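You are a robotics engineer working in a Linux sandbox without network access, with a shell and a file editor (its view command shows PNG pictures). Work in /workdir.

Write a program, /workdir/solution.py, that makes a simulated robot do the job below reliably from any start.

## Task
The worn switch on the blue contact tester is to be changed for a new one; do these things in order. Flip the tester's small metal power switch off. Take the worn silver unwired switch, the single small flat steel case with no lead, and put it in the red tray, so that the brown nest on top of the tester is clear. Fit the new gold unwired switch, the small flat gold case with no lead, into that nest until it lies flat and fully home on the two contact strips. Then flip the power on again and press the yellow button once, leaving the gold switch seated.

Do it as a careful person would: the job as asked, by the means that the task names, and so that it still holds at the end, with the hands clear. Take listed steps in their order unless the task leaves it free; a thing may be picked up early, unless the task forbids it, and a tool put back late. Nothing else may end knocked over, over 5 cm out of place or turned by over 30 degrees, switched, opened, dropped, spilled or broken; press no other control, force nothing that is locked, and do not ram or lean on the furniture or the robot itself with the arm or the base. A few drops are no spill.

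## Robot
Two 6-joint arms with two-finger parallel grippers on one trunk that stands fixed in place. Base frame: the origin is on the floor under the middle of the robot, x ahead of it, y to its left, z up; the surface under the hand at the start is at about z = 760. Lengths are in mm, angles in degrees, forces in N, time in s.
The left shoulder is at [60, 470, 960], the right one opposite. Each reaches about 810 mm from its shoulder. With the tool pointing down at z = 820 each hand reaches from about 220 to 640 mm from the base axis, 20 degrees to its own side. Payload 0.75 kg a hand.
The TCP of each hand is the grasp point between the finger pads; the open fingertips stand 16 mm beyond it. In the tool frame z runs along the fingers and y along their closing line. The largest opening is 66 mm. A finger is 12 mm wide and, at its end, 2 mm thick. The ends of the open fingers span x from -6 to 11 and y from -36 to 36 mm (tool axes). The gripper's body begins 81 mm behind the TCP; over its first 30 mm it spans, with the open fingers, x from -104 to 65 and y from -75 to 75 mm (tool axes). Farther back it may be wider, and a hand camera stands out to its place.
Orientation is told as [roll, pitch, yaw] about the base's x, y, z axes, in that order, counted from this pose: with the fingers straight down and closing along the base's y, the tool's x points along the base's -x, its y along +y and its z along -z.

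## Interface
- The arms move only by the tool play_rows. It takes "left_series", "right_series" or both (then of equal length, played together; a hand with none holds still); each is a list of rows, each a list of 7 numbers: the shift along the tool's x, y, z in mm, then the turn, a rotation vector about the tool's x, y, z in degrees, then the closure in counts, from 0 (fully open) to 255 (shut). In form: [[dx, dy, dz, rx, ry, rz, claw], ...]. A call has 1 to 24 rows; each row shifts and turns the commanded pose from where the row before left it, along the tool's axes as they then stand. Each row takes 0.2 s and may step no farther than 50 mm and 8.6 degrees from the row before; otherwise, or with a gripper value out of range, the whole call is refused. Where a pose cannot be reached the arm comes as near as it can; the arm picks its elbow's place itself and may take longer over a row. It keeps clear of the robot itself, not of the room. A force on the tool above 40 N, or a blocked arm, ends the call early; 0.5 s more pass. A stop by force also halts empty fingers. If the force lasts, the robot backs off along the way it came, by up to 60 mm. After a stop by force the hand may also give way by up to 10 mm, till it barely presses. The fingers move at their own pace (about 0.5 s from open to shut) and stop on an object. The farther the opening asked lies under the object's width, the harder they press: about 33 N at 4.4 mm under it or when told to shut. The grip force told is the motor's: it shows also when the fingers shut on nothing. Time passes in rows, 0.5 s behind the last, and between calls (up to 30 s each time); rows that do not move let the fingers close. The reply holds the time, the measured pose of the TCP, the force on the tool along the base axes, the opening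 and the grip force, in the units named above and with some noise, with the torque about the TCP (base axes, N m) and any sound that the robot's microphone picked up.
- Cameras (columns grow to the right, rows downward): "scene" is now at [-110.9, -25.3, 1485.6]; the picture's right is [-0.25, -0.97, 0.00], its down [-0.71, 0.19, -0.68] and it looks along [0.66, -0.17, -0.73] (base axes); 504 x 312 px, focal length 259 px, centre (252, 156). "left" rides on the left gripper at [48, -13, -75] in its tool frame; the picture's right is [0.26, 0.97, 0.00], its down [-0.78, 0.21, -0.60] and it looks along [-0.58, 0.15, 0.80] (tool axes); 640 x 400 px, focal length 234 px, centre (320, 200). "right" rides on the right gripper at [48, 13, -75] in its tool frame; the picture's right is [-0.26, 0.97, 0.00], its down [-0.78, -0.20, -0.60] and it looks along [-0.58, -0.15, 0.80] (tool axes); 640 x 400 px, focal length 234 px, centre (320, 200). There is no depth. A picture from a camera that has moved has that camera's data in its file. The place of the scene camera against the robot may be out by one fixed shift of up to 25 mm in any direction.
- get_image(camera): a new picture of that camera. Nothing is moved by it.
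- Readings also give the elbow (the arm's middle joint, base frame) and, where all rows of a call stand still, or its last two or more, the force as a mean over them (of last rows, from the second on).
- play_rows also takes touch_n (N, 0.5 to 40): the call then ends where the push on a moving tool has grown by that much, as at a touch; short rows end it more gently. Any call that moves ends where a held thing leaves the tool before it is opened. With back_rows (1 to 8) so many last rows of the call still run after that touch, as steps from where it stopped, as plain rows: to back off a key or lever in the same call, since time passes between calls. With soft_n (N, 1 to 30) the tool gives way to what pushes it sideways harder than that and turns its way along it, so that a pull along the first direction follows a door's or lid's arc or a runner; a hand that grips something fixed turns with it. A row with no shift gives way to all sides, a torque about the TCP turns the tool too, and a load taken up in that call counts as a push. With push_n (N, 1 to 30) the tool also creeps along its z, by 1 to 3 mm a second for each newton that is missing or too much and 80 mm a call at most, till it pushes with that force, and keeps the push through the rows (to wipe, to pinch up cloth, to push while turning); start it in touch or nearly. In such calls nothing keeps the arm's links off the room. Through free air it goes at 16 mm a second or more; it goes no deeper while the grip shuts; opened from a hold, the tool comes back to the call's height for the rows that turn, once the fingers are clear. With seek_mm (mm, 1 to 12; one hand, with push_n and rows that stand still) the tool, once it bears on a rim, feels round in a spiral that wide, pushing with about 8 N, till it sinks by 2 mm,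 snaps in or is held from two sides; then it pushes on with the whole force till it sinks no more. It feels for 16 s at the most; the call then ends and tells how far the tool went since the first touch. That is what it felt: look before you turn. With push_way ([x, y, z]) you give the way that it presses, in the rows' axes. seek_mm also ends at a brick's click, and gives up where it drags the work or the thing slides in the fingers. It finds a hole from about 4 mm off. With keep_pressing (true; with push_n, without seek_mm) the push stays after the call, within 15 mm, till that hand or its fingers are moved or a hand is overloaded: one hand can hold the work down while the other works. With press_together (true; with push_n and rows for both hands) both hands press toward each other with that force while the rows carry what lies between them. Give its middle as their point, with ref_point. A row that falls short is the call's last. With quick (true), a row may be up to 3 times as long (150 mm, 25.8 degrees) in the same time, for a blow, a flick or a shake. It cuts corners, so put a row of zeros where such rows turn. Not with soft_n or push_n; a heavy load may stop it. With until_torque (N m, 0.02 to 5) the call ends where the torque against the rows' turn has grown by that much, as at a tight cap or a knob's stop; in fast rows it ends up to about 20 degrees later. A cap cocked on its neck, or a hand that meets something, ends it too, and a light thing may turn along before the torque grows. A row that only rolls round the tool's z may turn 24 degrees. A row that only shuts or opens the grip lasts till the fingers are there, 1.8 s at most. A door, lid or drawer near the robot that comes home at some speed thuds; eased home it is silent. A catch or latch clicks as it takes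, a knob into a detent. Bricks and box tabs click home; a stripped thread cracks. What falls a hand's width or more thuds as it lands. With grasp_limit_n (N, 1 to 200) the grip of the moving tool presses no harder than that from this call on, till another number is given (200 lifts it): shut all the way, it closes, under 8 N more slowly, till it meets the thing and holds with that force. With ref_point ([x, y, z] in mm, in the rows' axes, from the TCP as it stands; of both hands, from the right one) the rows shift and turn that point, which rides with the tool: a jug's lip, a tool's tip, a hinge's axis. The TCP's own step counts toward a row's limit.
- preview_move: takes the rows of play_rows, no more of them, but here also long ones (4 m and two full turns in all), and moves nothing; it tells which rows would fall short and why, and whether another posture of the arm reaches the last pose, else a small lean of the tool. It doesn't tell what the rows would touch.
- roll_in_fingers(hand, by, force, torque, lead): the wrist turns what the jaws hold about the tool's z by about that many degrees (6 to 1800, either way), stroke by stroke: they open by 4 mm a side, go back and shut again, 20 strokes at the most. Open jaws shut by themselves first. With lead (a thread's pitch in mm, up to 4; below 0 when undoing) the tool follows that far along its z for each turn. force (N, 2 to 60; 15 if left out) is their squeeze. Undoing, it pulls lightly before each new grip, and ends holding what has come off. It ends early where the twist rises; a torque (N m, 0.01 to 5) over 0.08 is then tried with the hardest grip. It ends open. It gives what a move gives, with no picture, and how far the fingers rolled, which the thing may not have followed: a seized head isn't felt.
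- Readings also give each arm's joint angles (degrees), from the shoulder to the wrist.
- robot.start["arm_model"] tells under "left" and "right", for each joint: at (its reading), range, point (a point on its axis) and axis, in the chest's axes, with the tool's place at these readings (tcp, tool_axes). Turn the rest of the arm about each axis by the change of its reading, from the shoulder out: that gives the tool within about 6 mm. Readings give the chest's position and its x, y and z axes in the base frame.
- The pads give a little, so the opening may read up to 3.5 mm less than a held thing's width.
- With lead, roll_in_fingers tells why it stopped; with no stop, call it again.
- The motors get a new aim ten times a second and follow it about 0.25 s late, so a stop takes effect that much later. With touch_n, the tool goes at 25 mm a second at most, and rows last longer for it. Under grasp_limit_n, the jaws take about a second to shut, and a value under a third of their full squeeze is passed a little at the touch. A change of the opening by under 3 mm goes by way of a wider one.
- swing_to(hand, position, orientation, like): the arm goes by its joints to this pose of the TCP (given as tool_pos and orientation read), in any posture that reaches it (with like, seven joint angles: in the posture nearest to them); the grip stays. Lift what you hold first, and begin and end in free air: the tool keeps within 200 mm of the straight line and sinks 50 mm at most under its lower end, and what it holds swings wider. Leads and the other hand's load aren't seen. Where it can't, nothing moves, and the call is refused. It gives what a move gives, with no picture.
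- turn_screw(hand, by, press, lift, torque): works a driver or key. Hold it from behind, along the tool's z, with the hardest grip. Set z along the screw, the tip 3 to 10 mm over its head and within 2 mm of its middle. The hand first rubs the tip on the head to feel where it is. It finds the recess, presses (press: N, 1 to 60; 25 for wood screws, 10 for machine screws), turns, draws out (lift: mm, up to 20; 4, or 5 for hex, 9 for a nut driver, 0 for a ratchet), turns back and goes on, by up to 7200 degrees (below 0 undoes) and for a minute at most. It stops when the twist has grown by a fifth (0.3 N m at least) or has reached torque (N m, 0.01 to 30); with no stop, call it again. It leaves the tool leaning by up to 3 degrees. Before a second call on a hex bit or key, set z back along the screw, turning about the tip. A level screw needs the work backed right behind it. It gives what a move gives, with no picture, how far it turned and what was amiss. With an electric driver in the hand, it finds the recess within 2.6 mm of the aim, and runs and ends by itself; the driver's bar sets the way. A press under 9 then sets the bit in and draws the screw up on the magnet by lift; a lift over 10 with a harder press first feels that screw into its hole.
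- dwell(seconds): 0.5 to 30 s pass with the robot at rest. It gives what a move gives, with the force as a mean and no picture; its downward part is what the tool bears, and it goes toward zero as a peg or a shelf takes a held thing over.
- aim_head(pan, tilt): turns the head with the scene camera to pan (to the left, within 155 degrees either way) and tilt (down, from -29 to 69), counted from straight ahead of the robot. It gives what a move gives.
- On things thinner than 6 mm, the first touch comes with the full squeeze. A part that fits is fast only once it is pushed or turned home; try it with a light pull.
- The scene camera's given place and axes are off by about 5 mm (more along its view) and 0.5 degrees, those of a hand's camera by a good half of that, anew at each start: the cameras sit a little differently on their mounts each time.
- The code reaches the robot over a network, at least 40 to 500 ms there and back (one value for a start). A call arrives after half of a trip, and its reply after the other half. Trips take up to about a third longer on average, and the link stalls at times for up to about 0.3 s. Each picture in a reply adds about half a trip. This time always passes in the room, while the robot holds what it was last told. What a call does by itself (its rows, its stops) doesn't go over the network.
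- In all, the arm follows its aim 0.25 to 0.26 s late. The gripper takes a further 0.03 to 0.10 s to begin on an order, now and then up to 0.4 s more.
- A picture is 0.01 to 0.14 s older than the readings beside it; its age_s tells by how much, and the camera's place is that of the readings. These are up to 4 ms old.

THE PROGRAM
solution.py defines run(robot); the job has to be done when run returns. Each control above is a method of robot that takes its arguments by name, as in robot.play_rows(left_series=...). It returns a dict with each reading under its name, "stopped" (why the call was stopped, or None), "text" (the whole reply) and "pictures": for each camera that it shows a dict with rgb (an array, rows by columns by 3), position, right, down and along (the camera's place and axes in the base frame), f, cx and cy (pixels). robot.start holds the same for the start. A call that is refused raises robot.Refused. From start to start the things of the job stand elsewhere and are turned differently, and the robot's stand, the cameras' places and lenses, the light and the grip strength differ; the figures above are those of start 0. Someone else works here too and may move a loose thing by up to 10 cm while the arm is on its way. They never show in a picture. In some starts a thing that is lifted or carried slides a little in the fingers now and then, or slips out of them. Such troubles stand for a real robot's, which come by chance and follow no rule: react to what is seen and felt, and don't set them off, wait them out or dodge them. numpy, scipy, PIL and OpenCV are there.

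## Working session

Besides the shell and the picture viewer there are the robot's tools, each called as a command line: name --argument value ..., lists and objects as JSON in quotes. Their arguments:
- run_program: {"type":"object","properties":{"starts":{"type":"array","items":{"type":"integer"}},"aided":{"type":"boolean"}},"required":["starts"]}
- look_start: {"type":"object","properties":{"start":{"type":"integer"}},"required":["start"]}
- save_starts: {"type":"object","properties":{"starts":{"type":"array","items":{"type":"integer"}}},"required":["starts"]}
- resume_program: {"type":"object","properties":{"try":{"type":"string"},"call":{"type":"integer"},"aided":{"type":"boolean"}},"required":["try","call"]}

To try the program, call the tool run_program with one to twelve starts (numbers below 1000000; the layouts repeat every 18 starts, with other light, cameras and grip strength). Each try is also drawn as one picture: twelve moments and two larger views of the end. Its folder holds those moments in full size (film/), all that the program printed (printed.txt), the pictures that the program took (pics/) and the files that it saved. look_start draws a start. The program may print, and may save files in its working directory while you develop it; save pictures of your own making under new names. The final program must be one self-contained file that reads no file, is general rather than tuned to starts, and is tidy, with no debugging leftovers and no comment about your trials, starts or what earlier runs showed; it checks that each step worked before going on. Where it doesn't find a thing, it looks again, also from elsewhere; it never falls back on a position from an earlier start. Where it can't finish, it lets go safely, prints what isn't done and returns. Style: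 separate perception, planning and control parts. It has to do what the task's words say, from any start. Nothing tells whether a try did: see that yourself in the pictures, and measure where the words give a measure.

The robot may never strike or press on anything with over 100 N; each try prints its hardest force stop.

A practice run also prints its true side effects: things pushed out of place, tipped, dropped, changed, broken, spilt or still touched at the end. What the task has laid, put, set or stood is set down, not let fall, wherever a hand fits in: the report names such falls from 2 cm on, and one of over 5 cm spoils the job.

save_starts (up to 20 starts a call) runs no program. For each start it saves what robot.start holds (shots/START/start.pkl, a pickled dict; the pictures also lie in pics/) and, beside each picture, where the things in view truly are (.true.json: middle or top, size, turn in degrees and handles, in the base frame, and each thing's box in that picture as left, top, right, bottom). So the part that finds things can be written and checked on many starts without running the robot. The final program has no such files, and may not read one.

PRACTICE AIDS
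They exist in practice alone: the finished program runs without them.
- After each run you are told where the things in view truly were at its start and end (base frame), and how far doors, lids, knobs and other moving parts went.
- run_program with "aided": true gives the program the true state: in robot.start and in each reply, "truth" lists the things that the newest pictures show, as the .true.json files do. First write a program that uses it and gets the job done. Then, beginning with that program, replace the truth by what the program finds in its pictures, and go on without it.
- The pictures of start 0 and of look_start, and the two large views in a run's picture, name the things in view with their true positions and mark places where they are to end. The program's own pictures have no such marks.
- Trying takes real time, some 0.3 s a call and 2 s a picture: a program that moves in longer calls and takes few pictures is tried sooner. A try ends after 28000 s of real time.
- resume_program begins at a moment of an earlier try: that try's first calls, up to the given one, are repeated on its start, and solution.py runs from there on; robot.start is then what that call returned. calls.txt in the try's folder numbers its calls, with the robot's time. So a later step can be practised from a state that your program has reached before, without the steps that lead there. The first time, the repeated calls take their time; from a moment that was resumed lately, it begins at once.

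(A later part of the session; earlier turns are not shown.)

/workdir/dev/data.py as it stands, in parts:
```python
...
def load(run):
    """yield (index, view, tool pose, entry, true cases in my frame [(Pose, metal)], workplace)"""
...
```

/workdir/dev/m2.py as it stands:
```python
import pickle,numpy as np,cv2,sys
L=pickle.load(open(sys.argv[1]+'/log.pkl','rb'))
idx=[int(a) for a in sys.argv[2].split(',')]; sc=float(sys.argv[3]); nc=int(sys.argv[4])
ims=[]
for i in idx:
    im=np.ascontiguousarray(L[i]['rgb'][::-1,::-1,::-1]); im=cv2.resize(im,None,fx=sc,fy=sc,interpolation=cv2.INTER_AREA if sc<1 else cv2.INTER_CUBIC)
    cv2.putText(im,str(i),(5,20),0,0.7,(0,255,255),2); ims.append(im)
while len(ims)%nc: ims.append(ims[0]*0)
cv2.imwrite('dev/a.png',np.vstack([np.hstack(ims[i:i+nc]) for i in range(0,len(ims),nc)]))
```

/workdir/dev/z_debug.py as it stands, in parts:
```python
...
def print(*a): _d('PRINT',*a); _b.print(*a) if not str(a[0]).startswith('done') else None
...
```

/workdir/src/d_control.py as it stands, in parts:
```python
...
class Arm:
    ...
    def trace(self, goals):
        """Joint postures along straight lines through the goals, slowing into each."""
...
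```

run_program --starts '[51,3,8,13,17,24]' --aided true

```text
start 51: the program ran to its end; ended at 258 s after 139 calls; force stops 0; side effects: none; picture: runs/032_start51/film.png
truly, at the start (base frame, mm): unwired switch middle [550.0, 65.0, 836.0], turned -90.0 degrees; red parts tray top [370.0, -170.0, 763.0], turned -90.0 degrees; unwired switch middle [390.0, 50.0, 764.0], turned -90.0 degrees; tester nest top [550.0, 82.0, 830.0], turned -90.0 degrees; test button middle [547.0, 10.0, 827.0], slid to -0.0 (shut 0.0, open 4.0); parts tray middle [370.0, -170.0, 780.0], turned -90.0 degrees; heat dial middle [564.0, -281.0, 845.0], turned to 0.0 degrees (shut 0.0, open 180.0); cooling fan switch middle [560.0, -336.0, 852.0], turned to -18.0 degrees (shut -18.0, open 18.0); wired switch middle [364.0, 399.0, 843.0], turned -47.0 degrees; wired switch middle [377.0, 450.0, 805.0], turned -159.0 degrees; switch bunch middle [523.0, 380.0, 789.0], turned -90.0 degrees; white sleeve bunch middle [525.0, 408.0, 822.0], turned -87.0 degrees
truly, at the end (base frame, mm): tester power switch middle [551.0, -43.0, 839.0], turned to 18.0 degrees (shut -18.0, open 18.0); unwired switch middle [321.0, -340.0, 764.0], turned -179.0 degrees; red parts tray top [370.0, -170.0, 763.0], turned -90.0 degrees; unwired switch middle [390.0, 50.0, 764.0], turned -90.0 degrees; tester nest top [550.0, 82.0, 830.0], turned -90.0 degrees; test button middle [547.0, 10.0, 827.0], slid to -0.0 (shut 0.0, open 4.0); wired switch middle [396.0, 494.0, 858.0], turned -72.0 degrees; wired switch middle [378.0, 546.0, 870.0], turned -100.0 degrees; wired switch middle [451.0, 516.0, 858.0], turned -91.0 degrees; steel case middle [333.0, 513.0, 764.0],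 turned -106.0 degrees; white sleeve bunch middle [525.0, 408.0, 822.0], turned -87.0 degrees; switch bunch middle [513.0, 459.0, 821.0], turned -90.0 degrees; cooling fan switch middle [560.0, -336.0, 852.0], turned to -18.0 degrees (shut -18.0, open 18.0); parts tray middle [370.0, -170.0, 780.0], turned -90.0 degrees; heat dial middle [564.0, -281.0, 845.0], turned to 0.0 degrees (shut 0.0, open 180.0); switch bunch middle [523.0, 380.0, 789.0], turned -90.0 degrees
truly, parts that move: test button slides from 0 (shut) to 4 (open) mm: -0 at the start, -0 to -0 on the way, -0 at the end; heat dial turns from 0 (shut) to 180 (open) degrees: 0 at the start, 0 to 0 on the way, 0 at the end; cooling fan switch turns from -18 (shut) to 18 (open) degrees: -18 at the start, -18 to -18 on the way, -18 at the end; tester power switch turns from -18 (shut) to 18 (open) degrees: 18 at the start, 18 to 18 on the way, 18 at the end
196 mm away: found 2 mm off, q 2.40, looks 6
240 mm away: found 8 mm off, q 1.75, looks 4
445 mm away: found 3 mm off, q 1.90, looks 4

start 3: the program ran to its end; ended at 285 s after 172 calls; force stops 0; side effects: none; picture: runs/032_start3/film.png
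truly, at the start (base frame, mm): tester power switch middle [501.0, 107.0, 839.0], turned to 18.0 degrees (shut -18.0, open 18.0); red parts tray top [320.0, -20.0, 763.0], turned -90.0 degrees; unwired switch middle [340.0, 200.0, 764.0], turned -90.0 degrees; tester nest top [500.0, 232.0, 830.0], turned -90.0 degrees; test button middle [497.0, 160.0, 827.0], slid to -0.0 (shut 0.0, open 4.0); parts tray middle [320.0, -20.0, 780.0], turned -90.0 degrees; wired switch middle [314.0, 549.0, 843.0], turned -47.0 degrees; white sleeve bunch middle [475.0, 558.0, 822.0], turned -87.0 degrees; switch bunch middle [473.0, 530.0, 789.0], turned -90.0 degrees; switch bunch middle [536.0, 482.0, 805.0], turned -90.0 degrees; white sleeve bunch middle [540.0, 529.0, 828.0], turned -91.0 degrees; switch bunch middle [463.0, 609.0, 821.0], turned -90.0 degrees; heat dial middle [514.0, -131.0, 845.0], turned to 0.0 degrees (shut 0.0, open 180.0); wired switch middle [346.0, 644.0, 858.0], turned -72.0 degrees; wired switch middle [327.0, 600.0, 805.0], turned -159.0 degrees; cooling fan switch middle [510.0, -186.0, 852.0], turned to -18.0 degrees (shut -18.0, open 18.0)
truly, at the end (base frame, mm): unwired switch middle [424.0, -333.0, 764.0], turned 152.0 degrees; red parts tray top [320.0, -20.0, 763.0], turned -90.0 degrees; unwired switch middle [340.0, 200.0, 764.0], turned -90.0 degrees; tester nest top [500.0, 232.0, 830.0], turned -90.0 degrees; white sleeve bunch middle [475.0, 558.0, 822.0], turned -87.0 degrees; wired switch middle [346.0, 644.0, 858.0], turned -72.0 degrees; switch bunch middle [473.0, 530.0, 789.0], turned -90.0 degrees; switch bunch middle [463.0, 609.0, 821.0], turned -90.0 degrees; switch bunch middle [536.0, 482.0, 805.0], turned -90.0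 degrees; heat dial middle [514.0, -131.0, 845.0], turned to 0.0 degrees (shut 0.0, open 180.0); white sleeve bunch middle [540.0, 529.0, 828.0], turned -91.0 degrees; wired switch middle [401.0, 666.0, 858.0], turned -91.0 degrees; wired switch middle [328.0, 696.0, 870.0], turned -100.0 degrees; wired switch middle [386.0, 698.0, 857.0], turned -75.0 degrees; steel case middle [283.0, 663.0, 764.0], turned -106.0 degrees
truly, parts that move: tester power switch turns from -18 (shut) to 18 (open) degrees: 18 at the start, 18 to 18 on the way, 18 at the end; test button slides from 0 (shut) to 4 (open) mm: -0 at the start, -0 to -0 on the way, -0 at the end; heat dial turns from 0 (shut) to 180 (open) degrees: 0 at the start, 0 to 0 on the way, 0 at the end; cooling fan switch turns from -18 (shut) to 18 (open) degrees: -18 at the start, -18 to -18 on the way, -18 at the end; mains isolator knob turns from 0 (shut) to 90 (open) degrees: 90 at the start, 90 to 90 on the way, 90 at the end
538 mm away: found 5 mm off, q 1.64, looks 6
357 mm away: TROUBLE the silver switch was not found, looks 19
563 mm away: found 1 mm off, q 1.81, looks 4

start 8: the program ran to its end; ended at 232 s after 136 calls; force stops 0; side effects: none; picture: runs/032_start8/film.png
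truly, at the start (base frame, mm): tester power switch middle [551.0, -43.0, 839.0], turned to 18.0 degrees (shut -18.0, open 18.0); unwired switch middle [554.0, 70.0, 836.0], turned -45.0 degrees; red parts tray top [418.0, -228.0, 763.0], turned 160.0 degrees; unwired switch middle [369.0, -80.0, 764.0], turned 137.0 degrees; tester nest top [550.0, 82.0, 830.0], turned -90.0 degrees; test button middle [547.0, 10.0, 827.0], slid to -0.0 (shut 0.0, open 4.0); parts tray middle [418.0, -228.0, 780.0], turned 160.0 degrees; wired switch middle [364.0, 399.0, 843.0], turned -47.0 degrees; heat dial middle [564.0, -281.0, 845.0], turned to 0.0 degrees (shut 0.0, open 180.0)
truly, at the end (base frame, mm): tester power switch middle [551.0, -43.0, 839.0], turned to 18.0 degrees (shut -18.0, open 18.0); unwired switch middle [292.0, -192.0, 764.0], turned -123.0 degrees; red parts tray top [418.0, -228.0, 763.0], turned 160.0 degrees; unwired switch middle [369.0, -80.0, 764.0], turned 137.0 degrees; tester nest top [550.0, 82.0, 830.0], turned -90.0 degrees; test button middle [547.0, 10.0, 827.0], slid to -0.0 (shut 0.0, open 4.0); wired switch middle [364.0, 399.0, 843.0], turned -47.0 degrees; wired switch middle [396.0, 494.0, 858.0], turned -72.0 degrees; wired switch middle [378.0, 546.0, 870.0], turned -100.0 degrees; wired switch middle [451.0, 516.0, 858.0], turned -91.0 degrees; steel case middle [317.0, 431.0, 764.0], turned -110.0 degrees; wired switch middle [436.0, 548.0, 857.0], turned -75.0 degrees; wired switch middle [360.0, 513.0, 789.0], turned -81.0 degrees; white sleeve bunch middle [525.0, 408.0, 822.0], turned -87.0 degrees; switch bunch middle [513.0, 459.0, 821.0], turned -90.0 degrees; steel case middle [333.0, 513.0, 764.0], turned -106.0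 degrees
truly, parts that move: tester power switch turns from -18 (shut) to 18 (open) degrees: 18 at the start, 18 to 18 on the way, 18 at the end; test button slides from 0 (shut) to 4 (open) mm: -0 at the start, -0 to -0 on the way, -0 at the end; heat dial turns from 0 (shut) to 180 (open) degrees: 0 at the start, 0 to 0 on the way, 0 at the end; cooling fan switch turns from -18 (shut) to 18 (open) degrees: -18 at the start, -18 to -18 on the way, -18 at the end
296 mm away: found 636 mm off, q 1.49, looks 10
285 mm away: found 636 mm off, q 1.50, looks 7
317 mm away: found 482 mm off, q 1.45, looks 6

start 13: the program ran to its end; ended at 260 s after 152 calls; force stops 0; side effects: none; picture: runs/032_start13/film.png
truly, at the start (base frame, mm): unwired switch middle [500.0, 215.0, 836.0], turned -90.0 degrees; red parts tray top [359.0, -132.0, 763.0], turned -82.0 degrees; unwired switch middle [376.0, 145.0, 764.0], turned 113.0 degrees; tester nest top [500.0, 232.0, 830.0], turned -90.0 degrees; test button middle [497.0, 160.0, 827.0], slid to -0.0 (shut 0.0, open 4.0); parts tray middle [359.0, -132.0, 780.0], turned -82.0 degrees; heat dial middle [514.0, -131.0, 845.0], turned to 0.0 degrees (shut 0.0, open 180.0); cooling fan switch middle [510.0, -186.0, 852.0], turned to -18.0 degrees (shut -18.0, open 18.0); wired switch middle [314.0, 549.0, 843.0], turned -47.0 degrees; switch bunch middle [536.0, 482.0, 805.0], turned -90.0 degrees; switch bunch middle [473.0, 530.0, 789.0], turned -90.0 degrees; white sleeve bunch middle [475.0, 558.0, 822.0], turned -87.0 degrees; white sleeve bunch middle [540.0, 529.0, 828.0], turned -91.0 degrees; switch bunch middle [463.0, 609.0, 821.0], turned -90.0 degrees; wired switch middle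 [327.0, 600.0, 805.0], turned -159.0 degrees; wired switch middle [346.0, 644.0, 858.0], turned -72.0 degrees
truly, at the end (base frame, mm): unwired switch middle [286.0, 86.0, 764.0], turned -31.0 degrees; red parts tray top [359.0, -132.0, 763.0], turned -82.0 degrees; unwired switch middle [376.0, 145.0, 764.0], turned 113.0 degrees; tester nest top [500.0, 232.0, 830.0], turned -90.0 degrees; test button middle [497.0, 160.0, 827.0], slid to -0.0 (shut 0.0, open 4.0); wired switch middle [314.0, 549.0, 843.0], turned -47.0 degrees; cooling fan switch middle [510.0, -186.0, 852.0], turned to -18.0 degrees (shut -18.0, open 18.0); white sleeve bunch middle [475.0, 558.0, 822.0], turned -87.0 degrees; wired switch middle [346.0, 644.0, 858.0], turned -72.0 degrees; switch bunch middle [473.0, 530.0, 789.0], turned -90.0 degrees; parts tray middle [359.0, -132.0, 780.0], turned -82.0 degrees; switch bunch middle [463.0, 609.0, 821.0], turned -90.0 degrees; switch bunch middle [536.0, 482.0, 805.0], turned -90.0 degrees; white sleeve bunch middle [540.0, 529.0, 828.0], turned -91.0 degrees; wired switch middle [401.0, 666.0, 858.0], turned -91.0 degrees; heat dial middle [514.0, -131.0, 845.0], turned to 0.0 degrees (shut 0.0, open 180.0)
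truly, parts that move: test button slides from 0 (shut) to 4 (open) mm: -0 at the start, -0 to -0 on the way, -0 at the end; heat dial turns from 0 (shut) to 180 (open) degrees: 0 at the start, 0 to 0 on the way, 0 at the end; cooling fan switch turns from -18 (shut) to 18 (open) degrees: -18 at the start, -18 to -18 on the way, -18 at the end; tester power switch turns from -18 (shut) to 18 (open) degrees: 18 at the start, 18 to 18 on the way, 18 at the end
466 mm away: found 3 mm off, q 2.19, looks 6
533 mm away: found 0 mm off, q 2.20, looks 4
297 mm away: found 7 mm off, q 1.84, looks 4

start 17: the program ran to its end; ended at 305 s after 163 calls; force stops 0; side effects: none; picture: runs/032_start17/film.png
truly, at the start (base frame, mm): tester power switch middle [501.0, -93.0, 839.0], turned to 18.0 degrees (shut -18.0, open 18.0); unwired switch middle [495.0, 33.0, 835.0], turned 8.0 degrees; red parts tray top [353.0, -190.0, 763.0], turned 159.0 degrees; unwired switch middle [354.0, 53.0, 764.0], turned -107.0 degrees; tester nest top [500.0, 32.0, 830.0], turned -90.0 degrees; wired switch middle [314.0, 349.0, 843.0], turned -47.0 degrees; parts tray middle [353.0, -190.0, 780.0], turned 159.0 degrees; white sleeve bunch middle [475.0, 358.0, 822.0], turned -87.0 degrees; switch bunch middle [473.0, 330.0, 789.0], turned -90.0 degrees; switch bunch middle [536.0, 282.0, 805.0], turned -90.0 degrees; switch bunch middle [464.0, 409.0, 821.0], turned -90.0 degrees; wired switch middle [327.0, 400.0, 805.0], turned -159.0 degrees; wired switch middle [346.0, 444.0, 858.0], turned -72.0 degrees; heat dial middle [514.0, -331.0, 845.0], turned to 0.0 degrees (shut 0.0, open 180.0); white sleeve bunch middle [540.0, 329.0, 828.0], turned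 -91.0 degrees; steel case middle [267.0, 381.0, 764.0], turned -110.0 degrees
truly, at the end (base frame, mm): tester power switch middle [501.0, -93.0, 839.0], turned to 18.0 degrees (shut -18.0, open 18.0); unwired switch middle [349.0, -315.0, 764.0], turned 30.0 degrees; red parts tray top [353.0, -190.0, 763.0], turned 159.0 degrees; unwired switch middle [354.0, 53.0, 764.0], turned -107.0 degrees; tester nest top [500.0, 32.0, 830.0], turned -90.0 degrees; test button middle [497.0, -40.0, 827.0], slid to -0.0 (shut 0.0, open 4.0); wired switch middle [314.0, 349.0, 843.0], turned -47.0 degrees; wired switch middle [346.0, 444.0, 858.0], turned -72.0 degrees; wired switch middle [328.0, 496.0, 870.0], turned -100.0 degrees; wired switch middle [401.0, 466.0, 858.0], turned -91.0 degrees; wired switch middle [386.0, 498.0, 857.0], turned -75.0 degrees; switch bunch middle [464.0, 409.0, 821.0], turned -90.0 degrees; wired switch middle [310.0, 463.0, 789.0], turned -81.0 degrees; white sleeve bunch middle [475.0, 358.0, 822.0], turned -87.0 degrees; steel case middle [267.0, 381.0, 764.0], turned -110.0 degrees; switch lead middle [464.0, 472.0, 845.0]
truly, parts that move: tester power switch turns from -18 (shut) to 18 (open) degrees: 18 at the start, 18 to 18 on the way, 18 at the end; heat dial turns from 0 (shut) to 180 (open) degrees: 0 at the start, 0 to 0 on the way, 0 at the end; test button slides from 0 (shut) to 4 (open) mm: -0 at the start, -0 to -0 on the way, -0 at the end; cooling fan switch turns from -18 (shut) to 18 (open) degrees: -18 at the start, -18 to -18 on the way, -18 at the end
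185 mm away: found 1 mm off, q 1.75, looks 4
217 mm away: found 8 mm off, q 1.75, looks 4
352 mm away: found 3 mm off, q 2.12, looks 4

start 24: the program ran to its end; ended at 495 s after 232 calls; force stops 1, the hardest at 40 N; side effects: none; picture: runs/032_start24/film.png
truly, at the start (base frame, mm): unwired switch middle [511.0, 37.0, 836.0], turned -70.0 degrees; red parts tray top [361.0, -174.0, 763.0], turned -114.0 degrees; unwired switch middle [263.0, -16.0, 764.0], turned 167.0 degrees; tester nest top [500.0, 32.0, 830.0], turned -90.0 degrees; test button middle [497.0, -40.0, 827.0], slid to -0.0 (shut 0.0, open 4.0); heat dial middle [514.0, -331.0, 845.0], turned to 0.0 degrees (shut 0.0, open 180.0); parts tray middle [361.0, -174.0, 780.0], turned -114.0 degrees; wired switch middle [314.0, 349.0, 843.0], turned -47.0 degrees; white sleeve bunch middle [475.0, 358.0, 822.0], turned -87.0 degrees; switch bunch middle [473.0, 330.0, 789.0], turned -90.0 degrees; switch bunch middle [536.0, 282.0, 805.0], turned -90.0 degrees; wired switch middle [327.0, 400.0, 805.0], turned -159.0 degrees; wired switch middle [346.0, 444.0, 858.0], turned -72.0 degrees; switch bunch middle [464.0, 409.0, 821.0], turned -90.0 degrees; steel case middle [267.0, 381.0, 764.0], turned -110.0 degrees; white sleeve bunch middle [540.0, 329.0, 828.0], turned -91.0 degrees
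truly, at the end (base frame, mm): tester power switch middle [501.0, -93.0, 839.0], turned to 18.0 degrees (shut -18.0, open 18.0); unwired switch middle [404.0, -43.0, 764.0], turned 92.0 degrees; red parts tray top [361.0, -174.0, 763.0], turned -114.0 degrees; unwired switch middle [263.0, -16.0, 764.0], turned 167.0 degrees; tester nest top [500.0, 32.0, 830.0], turned -90.0 degrees; test button middle [497.0, -40.0, 827.0], slid to -0.0 (shut 0.0, open 4.0); wired switch middle [314.0, 349.0, 843.0], turned -47.0 degrees; wired switch middle [346.0, 444.0, 858.0], turned -72.0 degrees; wired switch middle [328.0, 496.0, 870.0], turned -100.0 degrees; wired switch middle [332.0, 488.0, 862.0], turned -76.0 degrees; wired switch middle [401.0, 466.0, 858.0], turned -91.0 degrees; wired switch middle [386.0, 498.0, 857.0], turned -75.0 degrees; wired switch middle [310.0, 463.0, 789.0], turned -81.0 degrees; steel case middle [267.0, 381.0, 764.0], turned -110.0 degrees; switch bunch middle [464.0, 409.0, 821.0], turned -90.0 degrees; white sleeve bunch middle [475.0, 358.0, 822.0], turned -87.0 degrees
truly, parts that move: test button slides from 0 (shut) to 4 (open) mm: -0 at the start, -0 to -0 on the way, -0 at the end; heat dial turns from 0 (shut) to 180 (open) degrees: 0 at the start, 0 to 0 on the way, 0 at the end; tester power switch turns from -18 (shut) to 18 (open) degrees: 18 at the start, 18 to 18 on the way, 18 at the end; cooling fan switch turns from -18 (shut) to 18 (open) degrees: -18 at the start, -18 to -18 on the way, -18 at the end
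269 mm away: found 1 mm off, q 1.74, looks 4
395 mm away: found 2 mm off, q 1.93, looks 4
186 mm away: found 4 mm off, q 1.89, looks 4
```

```bash
cd /workdir && for s in 51 3 8 13 17 24; do echo == $s; grep "NOVEL\|FOUND\|PRINT\|STOP\|TOPPLE" runs/032_start$s/trace.txt | sed 's/array//g' | cut -c1-200; done
```

```text
== 51
FOUND [  0.7 -17.2   0. ] y95.1 t0.0 q1.73 silver
FOUND [-236.7 -141.9  -72. ] y61.1 t0.0 q2.25 silver
NOVEL all [([310., -62.]), ([518., 546.])]
NOVEL [([310., -62.]), ([518., 546.])] put [309.3 -54.6 767.3]
FOUND [-238.3 -140.8  -72. ] y61.0 t0.0 q2.40 silver
FOUND [-237.9 -140.1  -72. ] y61.0 t0.0 q2.39 silver
FOUND [-120.5  -88.1  -72. ] y130.3 t0.0 q1.75 unknown
NOVEL all [([434., -10.]), ([514., 546.])]
NOVEL [([434., -10.]), ([514., 546.])] put [438.1  -3.7 763.9]
FOUND [-116.7  -83.1  -72. ] y86.1 t0.0 q1.75 unknown
FOUND [-108.5  -85.2  -72. ] y151.4 t0.0 q1.69 silver
FOUND [-231.5 -422.1  -72. ] y-178.6 t0.0 q1.91 glare
NOVEL all [([ 314., -342.])]
NOVEL [([ 314., -342.])] put [ 306.3 -339.5  763.6]
FOUND [-230.7 -422.4  -72. ] y2.2 t0.0 q1.90 glare
== 3
FOUND [  0.4 -17.4   0. ] y89.6 t0.0 q2.16 silver
FOUND [-217.9   82.2  -72. ] y1.6 t0.0 q1.84 silver
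NOVEL all [([646., 546.]), ([546., 546.]), ([290., 322.]), ([598., 522.]), ([ 490., -550.])]
NOVEL [([646., 546.]), ([546., 546.]), ([290., 322.])] put [289.6 337.6 760.9]
FOUND [-218.7   79.7  -72. ] y-0.8 t0.0 q1.64 silver
FOUND [-218.3   81.9  -72. ] y0.8 t0.0 q1.86 silver
FOUND [-174.6  -97.4  -72. ] y60.5 t0.0 q1.81 silver
NOVEL all [([654., 546.]), ([542., 546.]), ([598., 522.]), ([610., 546.]), ([330., 146.]), ([530., 514.])]
NOVEL [([654., 546.]), ([542., 546.]), ([598., 522.])] put [335.8 154.8 765.7]
FOUND [-174.3  -97.4  -72. ] y60.3 t0.0 q1.82 silver
FOUND [ -68.3 -563.4  -72. ] y151.7 t0.0 q1.97 silver
NOVEL all [([610., 546.]), ([658., 546.]), ([ 438., -326.]), ([546., 546.]), ([526., 518.])]
NOVEL [([610., 546.]), ([658., 546.]), ([ 438., -326.])] put [ 429.6 -312.4  763.7]
FOUND [ -68.1 -563.4  -72. ] y151.5 t0.0 q1.81 silver
== 8
FOUND [  4.2 -11.    0. ] y134.2 t0.0 q1.93 silver
FOUND [-118.9  -21.2  -72. ] y145.8 t0.0 q1.72 silver
NOVEL all [([ 498., -530.]), ([ 578., -550.]), ([ 542., -526.]), ([538., 546.]), ([418.,  54.])]
NOVEL [([ 498., -530.]), ([ 578., -550.]), ([ 542., -526.])] put [427.   52.4 765.6]
FOUND [  76.2 -624.8  -72. ] y104.2 t0.0 q1.49 silver
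FOUND [-120.2  -21.3  -72. ] y147.4 t0.0 q1.75 silver
NOVEL all [([ 502., -526.]), ([ 586., -550.]), ([538., 546.]), ([418.,  54.]), ([ 634., -550.])]
NOVEL [([ 502., -526.]), ([ 586., -550.]), ([538., 546.])] put [427.   52.4 765.6]
FOUND [  77.8 -624.9  -72. ] y104.0 t0.0 q1.50 silver
FOUND [-118.4  -21.3  -72. ] y144.5 t0.0 q1.79 silver
FOUND [-254.1 -273.3  -72. ] y56.1 t0.0 q1.88 silver
NOVEL all [([ 498., -530.]), ([ 582., -550.]), ([538., 546.]), ([ 278., -202.])]
NOVEL [([ 498., -530.]), ([ 582., -550.]), ([538., 546.])] put [ 305.9 -211.1  765.2]
FOUND [  75.5 -627.1  -72. ] y107.5 t0.0 q1.45 silver
== 13
FOUND [  0.4 -15.8   0. ] y91.0 t0.0 q1.89 silver
FOUND [-101.4   15.6  -72. ] y88.9 t0.0 q2.17 silver
NOVEL all [([398., 254.]), ([ 470., -550.])]
NOVEL [([398., 254.]), ([ 470., -550.])] put [401.3 254.9 760. ]
FOUND [-103.4   17.   -72. ] y89.6 t0.0 q2.19 silver
FOUND [-101.3   15.5  -72. ] y90.0 t0.0 q2.20 silver
FOUND [-158.1 -192.8  -72. ] y89.5 t0.0 q1.82 silver
FOUND [-194.4 -521.8  -72. ] y-1.3 t0.0 q1.74 silver
NOVEL all [([ 290., -294.]), ([ 474., -550.])]
NOVEL [([ 290., -294.]), ([ 474., -550.])] put [ 312.  -285.6  762.8]
FOUND [-194.9 -524.   -72. ] y0.5 t0.0 q2.20 silver
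FOUND [-194.7 -521.9  -72. ] y178.5 t0.0 q1.83 silver
FOUND [-213.4 -143.2  -72. ] y149.2 t0.0 q1.85 silver
NOVEL all [([278.,  82.]), ([ 470., -550.])]
NOVEL [([278.,  82.]), ([ 470., -550.])] put [292.9  96.7 764.7]
FOUND [-216.8 -143.1  -72. ] y147.0 t0.0 q1.84 silver
== 17
FOUND [-6.2  1.3  0. ] y91.1 t0.0 q1.66 silver
NOVEL all [([378., -42.])]
NOVEL [([378., -42.])] put None
FOUND [-109.5  -59.7  -72. ] y82.4 t0.0 q1.75 unknown
NOVEL all [([378., -42.])]
NOVEL [([378., -42.])] put [381.8 -33.7 765.3]
FOUND [-109.5  -60.7  -72. ] y79.5 t0.0 q1.75 unknown
FOUND [-103.6  -63.8  -72. ] y150.9 t0.0 q1.71 silver
NOVEL all [([270.,  18.])]
NOVEL [([270.,  18.])] put [381.8 -33.7 765.3]
FOUND [-212.5   -9.1  -72. ] y61.1 t0.0 q1.75 unknown
NOVEL all [([270.,  18.])]
NOVEL [([270.,  18.])] put [285.2  13.  765.5]
FOUND [-212.    -9.1  -72. ] y60.0 t0.0 q1.75 unknown
FOUND [-207.4  -14.   -72. ] y28.0 t0.0 q1.78 silver
FOUND [-152.5 -346.1  -72. ] y29.9 t0.0 q1.70 silver
NOVEL all [([ 330., -326.])]
NOVEL [([ 330., -326.])] put [ 338.2 -320.5  759.4]
FOUND [-156.  -344.9  -72. ] y29.6 t0.0 q2.12 silver
== 24
FOUND [10.3  4.9  0. ] y113.1 t0.0 q1.97 silver
FOUND [-159.7   37.5  -72. ] y152.5 t0.0 q1.81 silver
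NOVEL all [([334.,  58.])]
NOVEL [([334.,  58.])] put [345.5  65.3 763.6]
FOUND [-160.2   36.8  -72. ] y148.8 t0.0 q1.74 silver
FOUND [-159.4   37.9  -72. ] y151.1 t0.0 q1.90 silver
FOUND [-208.9 -380.5  -72. ] y1.5 t0.0 q1.82 glare
NOVEL all [([ 282., -358.])]
NOVEL [([ 282., -358.])] put [ 285.8 -350.2  765.8]
FOUND [-209.2 -378.4  -72. ] y1.6 t0.0 q1.93 glare
FOUND [-211.4 -377.3  -72. ] y1.8 t0.0 q2.01 silver
PRINT silver switch: the case was not seen there; looking again
FOUND [-211.4 -377.5  -72. ] y1.3 t0.0 q2.00 silver
PRINT silver switch: the case was not seen there; looking again
NOVEL all [([ 282., -358.])]
NOVEL [([ 282., -358.])] put [ 285.8 -350.2  765.8]
FOUND [-207.6 -378.7  -72. ] y1.4 t0.0 q2.07 glare
  STOP stopped in row 2 (right hand): the force on the tool passed its limit at 40 N (the readings are from after the stop); the commanded pose is now the measured one [] [-3.1, -1.7, 2.7]
PRINT silver switch: the fingertips did not come down beside the case; looking again
NOVEL all [([ 282., -358.])]
NOVEL [([ 282., -358.])] put [ 285.8 -350.2  765.8]
FOUND [-208.  -378.7  -72. ] y0.6 t0.0 q2.00 glare
PRINT silver switch: the case was not seen there; looking again
NOVEL all [([ 282., -358.])]
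NOVEL [([ 282., -358.])] put [ 285.8 -350.2  765.8]
FOUND [-208.2 -378.7  -72. ] y0.9 t0.0 q2.04 glare
FOUND [-95.7 -76.4 -72. ] y91.2 t0.0 q2.03 silver
NOVEL all [([410., -58.])]
NOVEL [([410., -58.])] put [407.8 -48.4 761.5]
FOUND [-97.3 -75.2 -72. ] y91.2 t0.0 q1.89 silver
```

```bash
cd /workdir && awk '/FOUND \[-211.4 -377.3/{f=1} f{print; n++} n>105{exit}' runs/032_start24/trace.txt | grep -v "grip 66\|tray" | cut -c1-170
```

```text
FOUND [-211.4 -377.3  -72. ] y1.8 t0.0 q2.01 silver
PLAN 62 ('right', -90, 24, 'skew', 0) direct
PICK
  grip 48 r tip[-195.6 -347.6   42.9] h-15 l1 w47.9
   move t205.6 r tip[-208.9 -376.1  -40.4] h-90 l24 w47.9 miss [ 2.4  1.2 -0.4]  
 look#23 r tip[-210.1 -375.2  -40.6] h-90 l24 w47.9
  cases 760 | [-208.6 -379.1  -72. ] y1.6 t0.0 q1.90 glare 
   move t208.0 r tip[-207.9 -379.2  -57.5] h-90 l24 w47.9 miss [ 0.6 -0.1 -0.5]  
 look#24 r tip[-209.4 -378.3  -58.6] h-90 l24 w47.9
PRINT silver switch: the case was not seen there; looking again
UNBURDEN
LET_GO
   move t211.3 r tip[-212.  -339.2   41.7] h-90 l24 w47.9 miss [-0.8 -0.  -1.3]  
LOCATE silver
   move t213.8 r tip[-221.  -291.    46.7] h-45 l20 w47.9 miss [-0.7 -0.4  2. ]  
 look#25 r tip[-222.1 -290.2   47.1] h-45 l20 w65.7
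  cases 760 | [-209.1 -378.9  -72. ] y1.8 t0.0 q1.70 glare 
   move t220.6 r tip[-194.9 -348.6   43.6] h-15 l1 w65.7 miss [0.5 2.3 0.6]  
 look#26 r tip[-195.3 -349.3   43.2] h-15 l1 w65.7
  cases 760 | [-211.4 -377.5  -72. ] y1.3 t0.0 q2.00 silver 
FOUND [-211.4 -377.5  -72. ] y1.3 t0.0 q2.00 silver
PLAN 101 ('right', -90, 24, 'skew', 0) direct
PICK
  grip 48 r tip[-194.5 -349.    43.2] h-15 l1 w47.9
   move t229.6 r tip[-208.1 -376.   -40.1] h-90 l24 w47.9 miss [ 3.2  1.4 -0.2]  
 look#27 r tip[-209.7 -375.1  -40.9] h-90 l24 w47.9
  cases 760 | [-208.5 -378.8  -72. ] y2.6 t0.0 q1.83 glare 
   move t231.9 r tip[-212.  -382.2  -59.5] h-89 l24 w47.9 miss [-3.4 -3.2 -2.6]  
   move nudge t233.0 r tip[-210.  -380.8  -57.4] h-89 l25 w47.9 miss [-1.3 -1.7 -0.5]
 look#28 r tip[-210.6 -379.5  -57.5] h-89 l25 w47.9
PRINT silver switch: the case was not seen there; looking again
UNBURDEN
LET_GO
   move t236.4 r tip[-211.8 -342.1   41.6] h-89 l25 w47.9 miss [-0.2 -2.4 -1.4]  
LOCATE silver
   move t239.5 r tip[-221.  -291.    44.4] h-45 l20 w47.9 miss [-0.7 -0.3 -0.3]  
 look#29 r tip[-221.8 -290.    44.4] h-45 l20 w65.7
  cases 760 | [-209.  -378.5  -72. ] y1.4 t0.0 q1.80 glare 
   move t246.2 r tip[-196.3 -349.3   43.1] h-15 l0 w65.7 miss [-1.   1.6  0. ]  
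 look#30 r tip[-196.4 -348.9   42.9] h-15 l1 w65.7
  cases 760 | [-211.1 -377.   -72. ] y1.5 t0.0 q1.99 silver 
   move t250.8 r tip[-219.9 -291.2   44.4] h-45 l20 w65.7 miss [ 0.4 -0.4 -0.4]  
 look#31 r tip[-220.3 -290.7   44.2] h-45 l20 w65.7
  cases 760 | [-208.9 -378.5  -72. ] y1.4 t0.0 q1.74 glare 
   move t256.0 r tip[-223.8 -383.7  207.7] h-0 l0 w65.7 miss [-0.4 -1.  -0.3]  
NOVEL all [array([ 282., -358.])]
NOVEL [array([ 282., -358.])] put [ 285.8 -350.2  765.8]
   move t261.0 r tip[-220.7 -299.    44.9] h-45 l20 w65.7 miss [ 1.  -0.5  0.1]  
 look#32 r tip[-221.3 -298.4   44.5] h-45 l20 w65.7
  cases 760 | [-208.8 -378.9  -72. ] y1.4 t0.0 q1.87 glare 
   move t267.4 r tip[-235.4 -312.8   45.3] h45 l0 w65.7 miss [-0.3 -0.2  2.3]  
 look#33 r tip[-234.6 -312.8   44.7] h45 l0 w65.7
  cases 760 | [-210.2 -378.7  -72. ] y-178.6 t0.0 q1.75 silver 
   move t275.2 r tip[-217.7 -327.7   45.6] h-60 l30 w65.7 miss [-0.9 -0.5  0.1]  
 look#34 r tip[-218.4 -327.2   45. ] h-60 l30 w65.7
  cases 760 | [-207.6 -378.7  -72. ] y1.4 t0.0 q2.07 glare 
FOUND [-207.6 -378.7  -72. ] y1.4 t0.0 q2.07 glare
PLAN 142 ('right', 0, 0, 'skew', 0) direct
PICK
  grip 48 r tip[-217.5 -328.2   45.3] h-60 l30 w47.9
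   move t284.7 r tip[-208.4 -378.4  -40.7] h-0 l0 w47.9 miss [-0.9  0.3  1.3]  
 look#35 r tip[-208.6 -378.4  -41.6] h-0 l0 w47.9
  cases 760 | [-209.6 -377.1  -72. ] y1.9 t0.0 q1.82 silver 
   move t287.0 r tip[-210.9 -376.8  -60.8] h1 l0 w47.9 miss [-1.2  0.3 -1.8]  
 look#36 r tip[-211.3 -376.9  -61.2] h1 l0 w47.9
  cases 760 | [-209.7 -377.4  -72. ] y2.2 t0.0 q1.76 silver 
  STOP stopped in row 2 (right hand): the force on the tool passed its limit at 40 N (the readings are from after the stop); the commanded pose is now the measured one []
   move t289.1 r tip[-211.6 -377.1  -71.3] h1 l0 w48.1 miss [-1.8  0.3  0.7] {'press': 6.0} [-3.1, -1.7, 2.7]
  touch None
PRINT silver switch: the fingertips did not come down beside the case; looking again
UNBURDEN
LET_GO
   move t293.0 r tip[-210.7 -379.8   41.8] h0 l0 w47.9 miss [ 0.2 -2.5 -1.2]  
LOCATE silver
   move t297.3 r tip[-220.  -290.5   43.3] h-45 l20 w47.9 miss [ 1.   0.4 -1.4]  
 look#37 r tip[-220.6 -289.5   43.4] h-45 l20 w65.7
  cases 760 | [-209.2 -378.6  -72. ] y1.2 t0.0 q1.84 glare 
   move t304.2 r tip[-195.3 -350.2   42.5] h-15 l0 w65.7 miss [-0.   0.9 -0.5]  
 look#38 r tip[-195.8 -350.1   41.9] h-15 l0 w65.7
  cases 760 | [-211.2 -377.2  -72. ] y1.4 t0.0 q1.97 silver 
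   move t308.9 r tip[-219.8 -292.9   44.1] h-45 l20 w65.7 miss [ 0.5 -2.2 -0.7]  
 look#39 r tip[-220.8 -291.7   43.9] h-45 l20 w65.7
   move t314.2 r tip[-223.8 -382.4  209.8] h0 l1 w65.7 miss [-0.4  0.3  1.8]  
NOVEL all [array([ 282., -358.])]
NOVEL [array([ 282., -358.])] put [ 285.8 -350.2  765.8]
   move t319.1 r tip[-222.  -298.8   44. ] h-45 l20 w65.7 miss [-0.2 -0.2 -0.7]  
 look#40 r tip[-222.8 -298.    43.6] h-45 l20 w65.7
  cases 760 | [-208.8 -378.5  -72. ] y1.8 t0.0 q1.87 glare 
   move t325.4 r tip[-234.8 -312.5   42.9] h45 l0 w65.7 miss [ 0.3  0.2 -0.1]  
 look#41 r tip[-234.1 -312.2   42.5] h45 l0 w65.7
  cases 760 | [-211.4 -378.4  -72. ] y-179.1 t0.0 q1.61 silver 
```

```bash
cd /workdir && python3 dev/m2.py runs/032_start24 23,24,28,35,36,26 0.75 3; awk '/^ look#41/{f=1} f{print; n++} n>45{exit}' runs/032_start24/trace.txt | grep -v "grip 66\|tray" | cut -c1-170; grep -n "NOVEL\|FOUND\|look#" runs/032_start51/trace.txt | sed -n 18,50p | cut -c1-120
```

```text
 look#41 r tip[-234.1 -312.2   42.5] h45 l0 w65.7
  cases 760 | [-211.4 -378.4  -72. ] y-179.1 t0.0 q1.61 silver 
   move t333.4 r tip[-217.5 -328.9   43.9] h-60 l30 w65.7 miss [-0.7 -1.6 -1.6]  
 look#42 r tip[-218.2 -328.4   43.7] h-60 l30 w65.7
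  cases 760 | [-208.  -378.7  -72. ] y0.6 t0.0 q2.00 glare 
   move t339.4 r tip[-145.8 -360.6   43.1] h0 l1 w65.7 miss [0.3 0.8 0.1]  
 look#43 r tip[-146.1 -360.7   42.8] h0 l1 w65.7
   move t342.6 r tip[-258.7 -291.5   43.9] h30 l0 w65.7 miss [ 2.  -0.9  1. ]  
 look#44 r tip[-257.9 -291.4   43.6] h30 l0 w65.7
  cases 760 | [-210.4 -378.8  -72. ] y2.0 t0.0 q1.73 silver 
   move t347.3 r tip[-111.4 -231.    38.2] h-45 l1 w65.7 miss [-2.   0.6 -4.8]  
 look#45 r tip[-112.5 -230.5   37.9] h-45 l1 w65.7
  cases 760 | [ -31.8 -173.1  -72. ] y-176.7 t0.0 q1.46 silver crowded
  cases 832 | [  12.5 -301.7    0. ] y89.8 t0.0 q1.77 glare  | [  12.5 -278.3    0. ] y89.2 t0.0 q1.67 glare 
  cases 823 | [  24.7 -310.8   -9.2] y0.5 t0.0 q1.72 glare  | [  27.3 -291.4   -9.2] y-91.1 t0.0 q1.66 glare crowded
FOUND [-208.  -378.7  -72. ] y0.6 t0.0 q2.00 glare
PLAN 143 ('right', -91, 24, 'skew', 0) direct
PICK
  grip 48 r tip[-110.7 -230.9   37.9] h-45 l1 w47.9
   move t355.6 r tip[-207.9 -379.2  -41.9] h-91 l24 w47.9 miss [ 0.  -0.4 -2. ]  
 look#46 r tip[-209.5 -378.1  -42.6] h-91 l24 w47.9
  cases 760 | [-208.5 -378.8  -72. ] y2.3 t0.0 q1.75 glare 
   move t358.0 r tip[-207.8 -379.6  -58.2] h-89 l24 w47.9 miss [ 0.6 -0.8 -1.2]  
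 look#47 r tip[-209.2 -378.4  -58.7] h-89 l24 w47.9
PRINT silver switch: the case was not seen there; looking again
UNBURDEN
LET_GO
   move t361.4 r tip[-208.9 -340.7   40.9] h-89 l24 w47.9 miss [ 2.  -1.4 -2.1]  
LOCATE silver
   move t363.9 r tip[-222.3 -291.4   46. ] h-45 l20 w47.9 miss [-2.  -0.8  1.3]  
 look#48 r tip[-223.1 -290.8   46.1] h-45 l20 w65.7
  cases 760 | [-209.  -378.7  -72. ] y1.7 t0.0 q1.84 glare 
   move t370.8 r tip[-196.9 -351.4   44.7] h-15 l0 w65.7 miss [-1.6 -0.4  1.7]  
 look#49 r tip[-197.6 -351.3   44.3] h-15 l0 w65.7
  cases 760 | [-211.6 -377.2  -72. ] y1.6 t0.0 q1.93 silver 
   move t375.6 r tip[-221.2 -290.9   44.9] h-45 l20 w65.7 miss [-0.8 -0.2  0.1]  
99: look#13 r tip[-75.1 -87.9  70. ] h30 l29 w66.0
104: look#14 r tip[-257.8 -104.1   34.4] h-45 l1 w66.0
107:FOUND [-238.3 -140.8  -72. ] y61.0 t0.0 q2.40 silver
112: look#15 r tip[-290.7 -122.7   36.2] h-0 l0 w66.0
115:FOUND [-237.9 -140.1  -72. ] y61.0 t0.0 q2.39 silver
121: look#16 l tip[-239.4 -137.2  -45.2] h-121 l15 w47.6
124: look#17 l tip[-237.8 -144.8  -58.9] h-121 l16 w47.6
144: look#18 l tip[-192.5  -85.6   42.1] h-15 l10 w65.8
148: look#19 l tip[-171.7  -80.1   45. ] h-15 l20 w65.8
153: look#20 l tip[-257.8 -109.2   43.3] h-0 l11 w65.8
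155:FOUND [-120.5  -88.1  -72. ] y130.3 t0.0 q1.75 unknown
160: look#21 r tip[-291.3 -269.1   47.2] h-0 l1 w66.0
164: look#22 r tip[-237.7 -267.4   43.9] h-0 l0 w66.0
168: look#23 r tip[-307.7 -297.8   42.3] h30 l0 w66.0
170:NOVEL all [array([434., -10.]), array([514., 546.])]
171:NOVEL [array([434., -10.]), array([514., 546.])] put [438.1  -3.7 763.9]
174: look#24 l tip[-187.8  -50.4   40. ] h-45 l10 w65.8
176:FOUND [-116.7  -83.1  -72. ] y86.1 t0.0 q1.75 unknown
180: look#25 l tip[-191.9  -86.3   43.1] h-16 l10 w65.8
184: look#26 l tip[-171.8  -80.6   45.5] h-15 l20 w65.8
189: look#27 l tip[-259.3 -109.    42.3] h-0 l10 w65.8
191:FOUND [-108.5  -85.2  -72. ] y151.4 t0.0 q1.69 silver
197: look#28 r tip[-105.7  -87.7  -44.5] h60 l24 w48.0
201: look#29 r tip[-110.   -82.4  -56.9] h60 l23 w48.0
220: look#30 r tip[-258.8 -375.5   43.6] h-45 l0 w65.8
222:FOUND [-231.5 -422.1  -72. ] y-178.6 t0.0 q1.91 glare
226: look#31 r tip[-205.6  -40.5   39.3] h30 l20 w65.8
232: look#32 r tip[-134.4  -35.5   56.5] h30 l30 w65.8
237: look#33 r tip[-236.5  -44.9   38.7] h45 l10 w65.8
242:NOVEL all [array([ 314., -342.])]
243:NOVEL [array([ 314., -342.])] put [ 306.3 -339.5  763.6]
246: look#34 r tip[-249.5 -378.2   42.3] h-45 l0 w65.8
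248:FOUND [-230.7 -422.4  -72. ] y2.2 t0.0 q1.90 glare
```

View /workdir/dev/a.png

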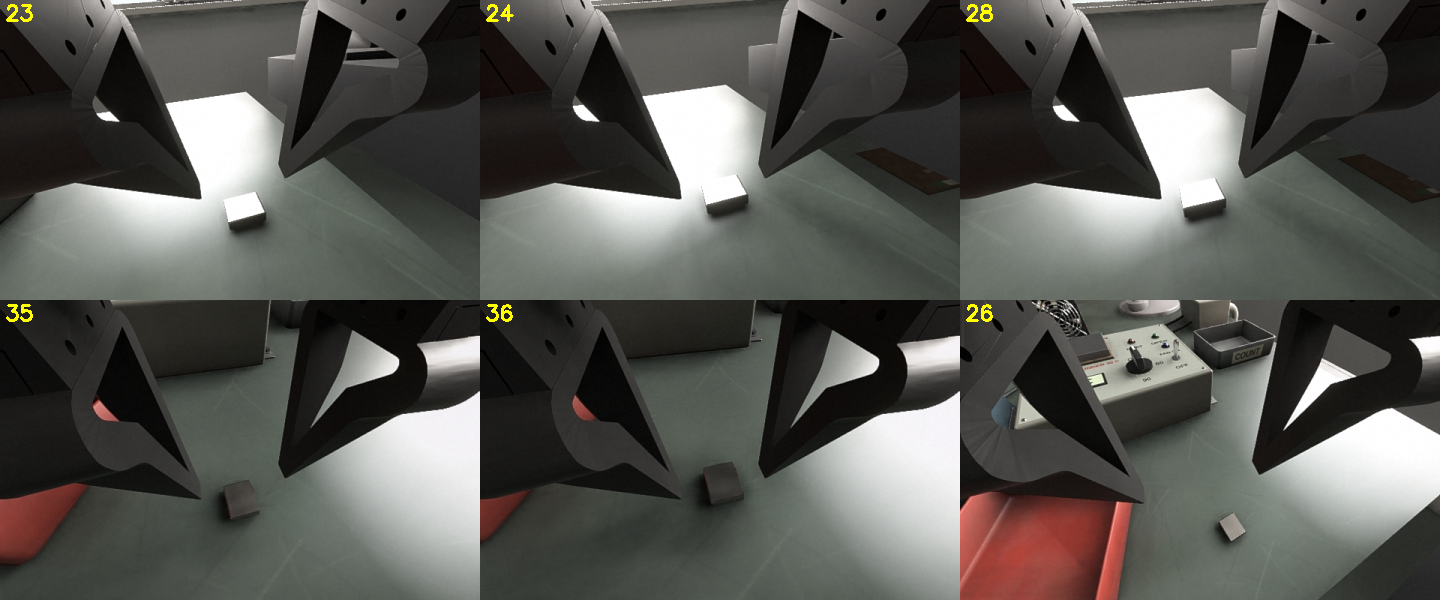

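```bash
cd /workdir && python3 - <<'E'
import pickle,glob,numpy as np,re
lev=[]
for f in sorted(glob.glob('runs/03[01]_*/lag.pkl')+glob.glob('runs/028_*/lag.pkl')):
    lev+=[e['lev'] for e in pickle.load(open(f,'rb')) if e['pressing']]
print(len(lev),np.percentile(lev,[0,1,5,25,50,75,100]))
for f in sorted(glob.glob('runs/032_*/lag.pkl')):
    print([round(e['lev'],1) for e in pickle.load(open(f,'rb')) if e['pressing']])
    print(re.findall(r"press': 6.0\} \[.*?, .*?, (.*?)\]",open(f.replace('lag.pkl','trace.txt')).read()))
F=[]
for f in glob.glob('runs/03[01]_*/trace.txt'): F+=[float(x) for x in re.findall(r"press': 6.0\} \[.*?, .*?, (.*?)\]",open(f).read())]
print(np.percentile(F,[0,5,50,95,99,100]))
E
python3 dev/m2.py runs/032_start51 18,19,20,24,27,29 0.75 3
```

```text
456 [ 5.59478489  6.14225471  7.10719983  8.78462319  9.68410948 10.65765757
 11.6346634 ]
[np.float64(7.1), np.float64(7.2), np.float64(7.2), np.float64(7.1), np.float64(7.1), np.float64(9.0), np.float64(9.1), np.float64(9.1), np.float64(10.1), np.float64(10.1), np.float64(5.2), np.float64(5.2), np.float64(5.2), np.float64(5.2), np.float64(10.5), np.float64(10.5), np.float64(10.5)]
['16.3', '21.8', '17.0', '13.9', '15.7', '6.1', '16.1', '25.1', '22.7', '10.0', '0.2']
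[np.float64(10.3), np.float64(10.3), np.float64(10.3), np.float64(9.6), np.float64(9.6), np.float64(9.4), np.float64(9.4), np.float64(9.5), np.float64(9.5), np.float64(5.7), np.float64(5.7)]
['8.8', '2.0', '10.9', '11.5', '20.1', '16.1', '26.9']
[np.float64(8.4), np.float64(8.4), np.float64(8.4), np.float64(10.5), np.float64(10.5), np.float64(4.4), np.float64(4.4), np.float64(4.5), np.float64(4.6), np.float64(9.6), np.float64(9.6), np.float64(9.6), np.float64(9.6)]
['14.4', '18.0', '20.2', '24.0', '29.7', '2.7', '32.1', '4.8', '12.2']
[np.float64(4.8), np.float64(4.8), np.float64(4.8), np.float64(4.8), np.float64(4.8), np.float64(7.3), np.float64(7.4), np.float64(7.4), np.float64(11.4), np.float64(11.5), np.float64(6.6), np.float64(6.7), np.float64(6.7)]
['11.3', '23.4', '21.8', '13.5', '20.8', '5.3', '8.6', '18.2']
[np.float64(10.0), np.float64(10.0), np.float64(10.0), np.float64(10.2), np.float64(10.2), np.float64(10.5), np.float64(10.5), np.float64(10.5), np.float64(10.5), np.float64(10.5), np.float64(4.9), np.float64(5.0), np.float64(5.0)]
['8.1', '11.3', '12.6', '6.5', '7.7', '17.6', '6.0', '6.0']
[np.float64(9.5), np.float64(9.5), np.float64(9.5), np.float64(11.2), np.float64(11.2), np.float64(6.1), np.float64(6.1), np.float64(6.1)]
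['8.1', '14.6', '10.2', '7.0', '19.0']
[-3.3   -0.525 10.7   18.2   21.335 27.8  ]
```

View /workdir/dev/a.png

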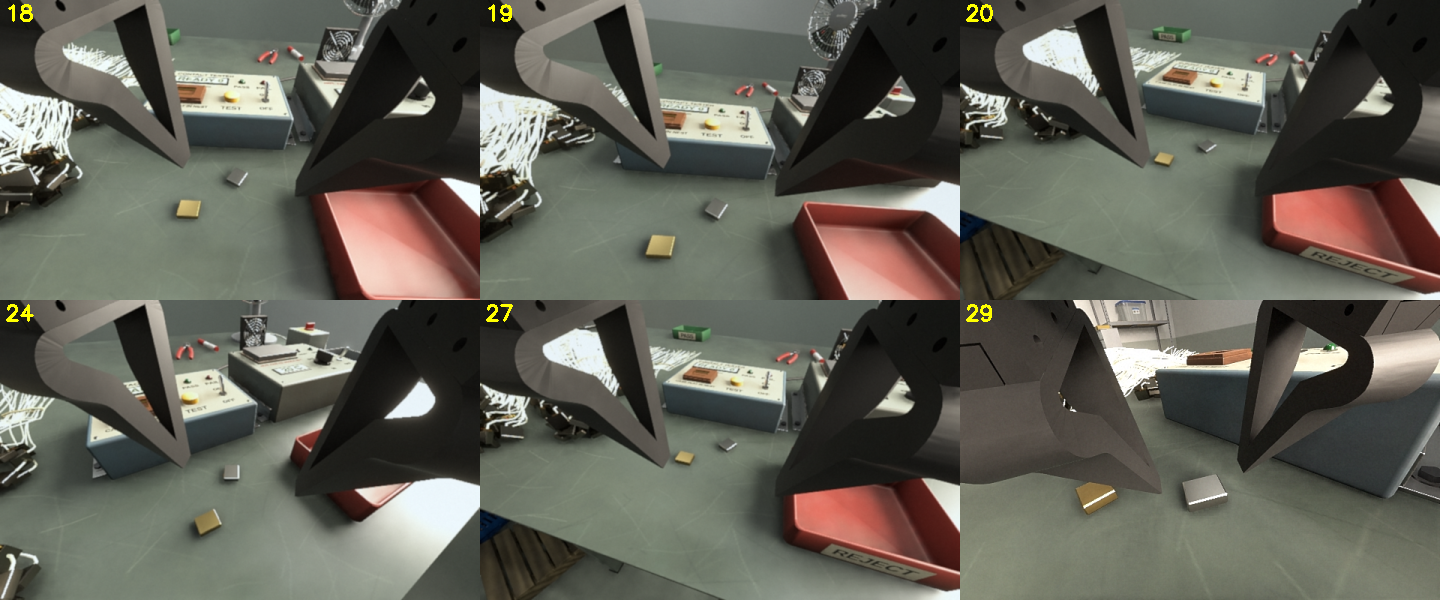

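```bash
cd /workdir && sed -n 1,60p dev/t54.py | head -50; ls dev | tr '\n' ' '
```

```text
exec(open('/workdir/dev/held_data.py').read())
D=held(); rows=[]; t0=time.time()
for d in D:
    if d['run']=='017_start1': continue
    v=held_view(d['e']); 
    if d['k']==0: load=d['load']
    load=fit_held_case(v,Pose([0,0,0]),load); c=d['tool']@load
    if abs(load.p-d['load'].p).max()>2.5: print(d['run'],d['i'],d['k'],load.p-d['load'].p,c.p,d['old'],d['true'])
    if d['true'] is not None: rows.append(c.p-d['true'][:3])
B=np.array(rows); print(len(B),'med',np.median(B,0),'p80',np.percentile(abs(B),80,axis=0),'p95',np.percentile(abs(B),95,axis=0),'max',abs(B).max(0),(time.time()-t0)/len(D))
a.png b.png ba.py base.py build.sh cams.pkl cams2.pkl crop.py crop2.py crop3.py data.py ed.py err.pkl expA.py expB.py expC.py expD.py expE.py expF.py fing.py fitm.py held_data.py hyp.npy id0.pkl id1.pkl kin.py last.py left.png lib.py lint.py m2.py mlog.py mock.py mont.py mount.pkl nest_data.py o6.txt right.png scene_m0.png scene_m1.png sight.pkl sum.sh summ.py t1.py t10.py t11.py t12.py t13.py t14.py t15.py t16.py t17.py t18.py t19.py t2.py t20.py t21.py t22.py t23.py t24.py t25.py t26.py t3.py t30.py t31.py t32.py t33.py t34.py t35.py t36.py t37.py t38.py t39.py t4.py t40.py t41.py t42.py t43.py t44.py t45.py t46.py t47.py t48.py t49.py t5.py t50.py t51.py t52.py t53.py t54.py t6.py t7.py t8.py t9.py tr.sh trays.pkl z_debug.py z_drop.py z_exp1.py z_exp2.py z_exp3.py z_exp4.py z_far.py 
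```

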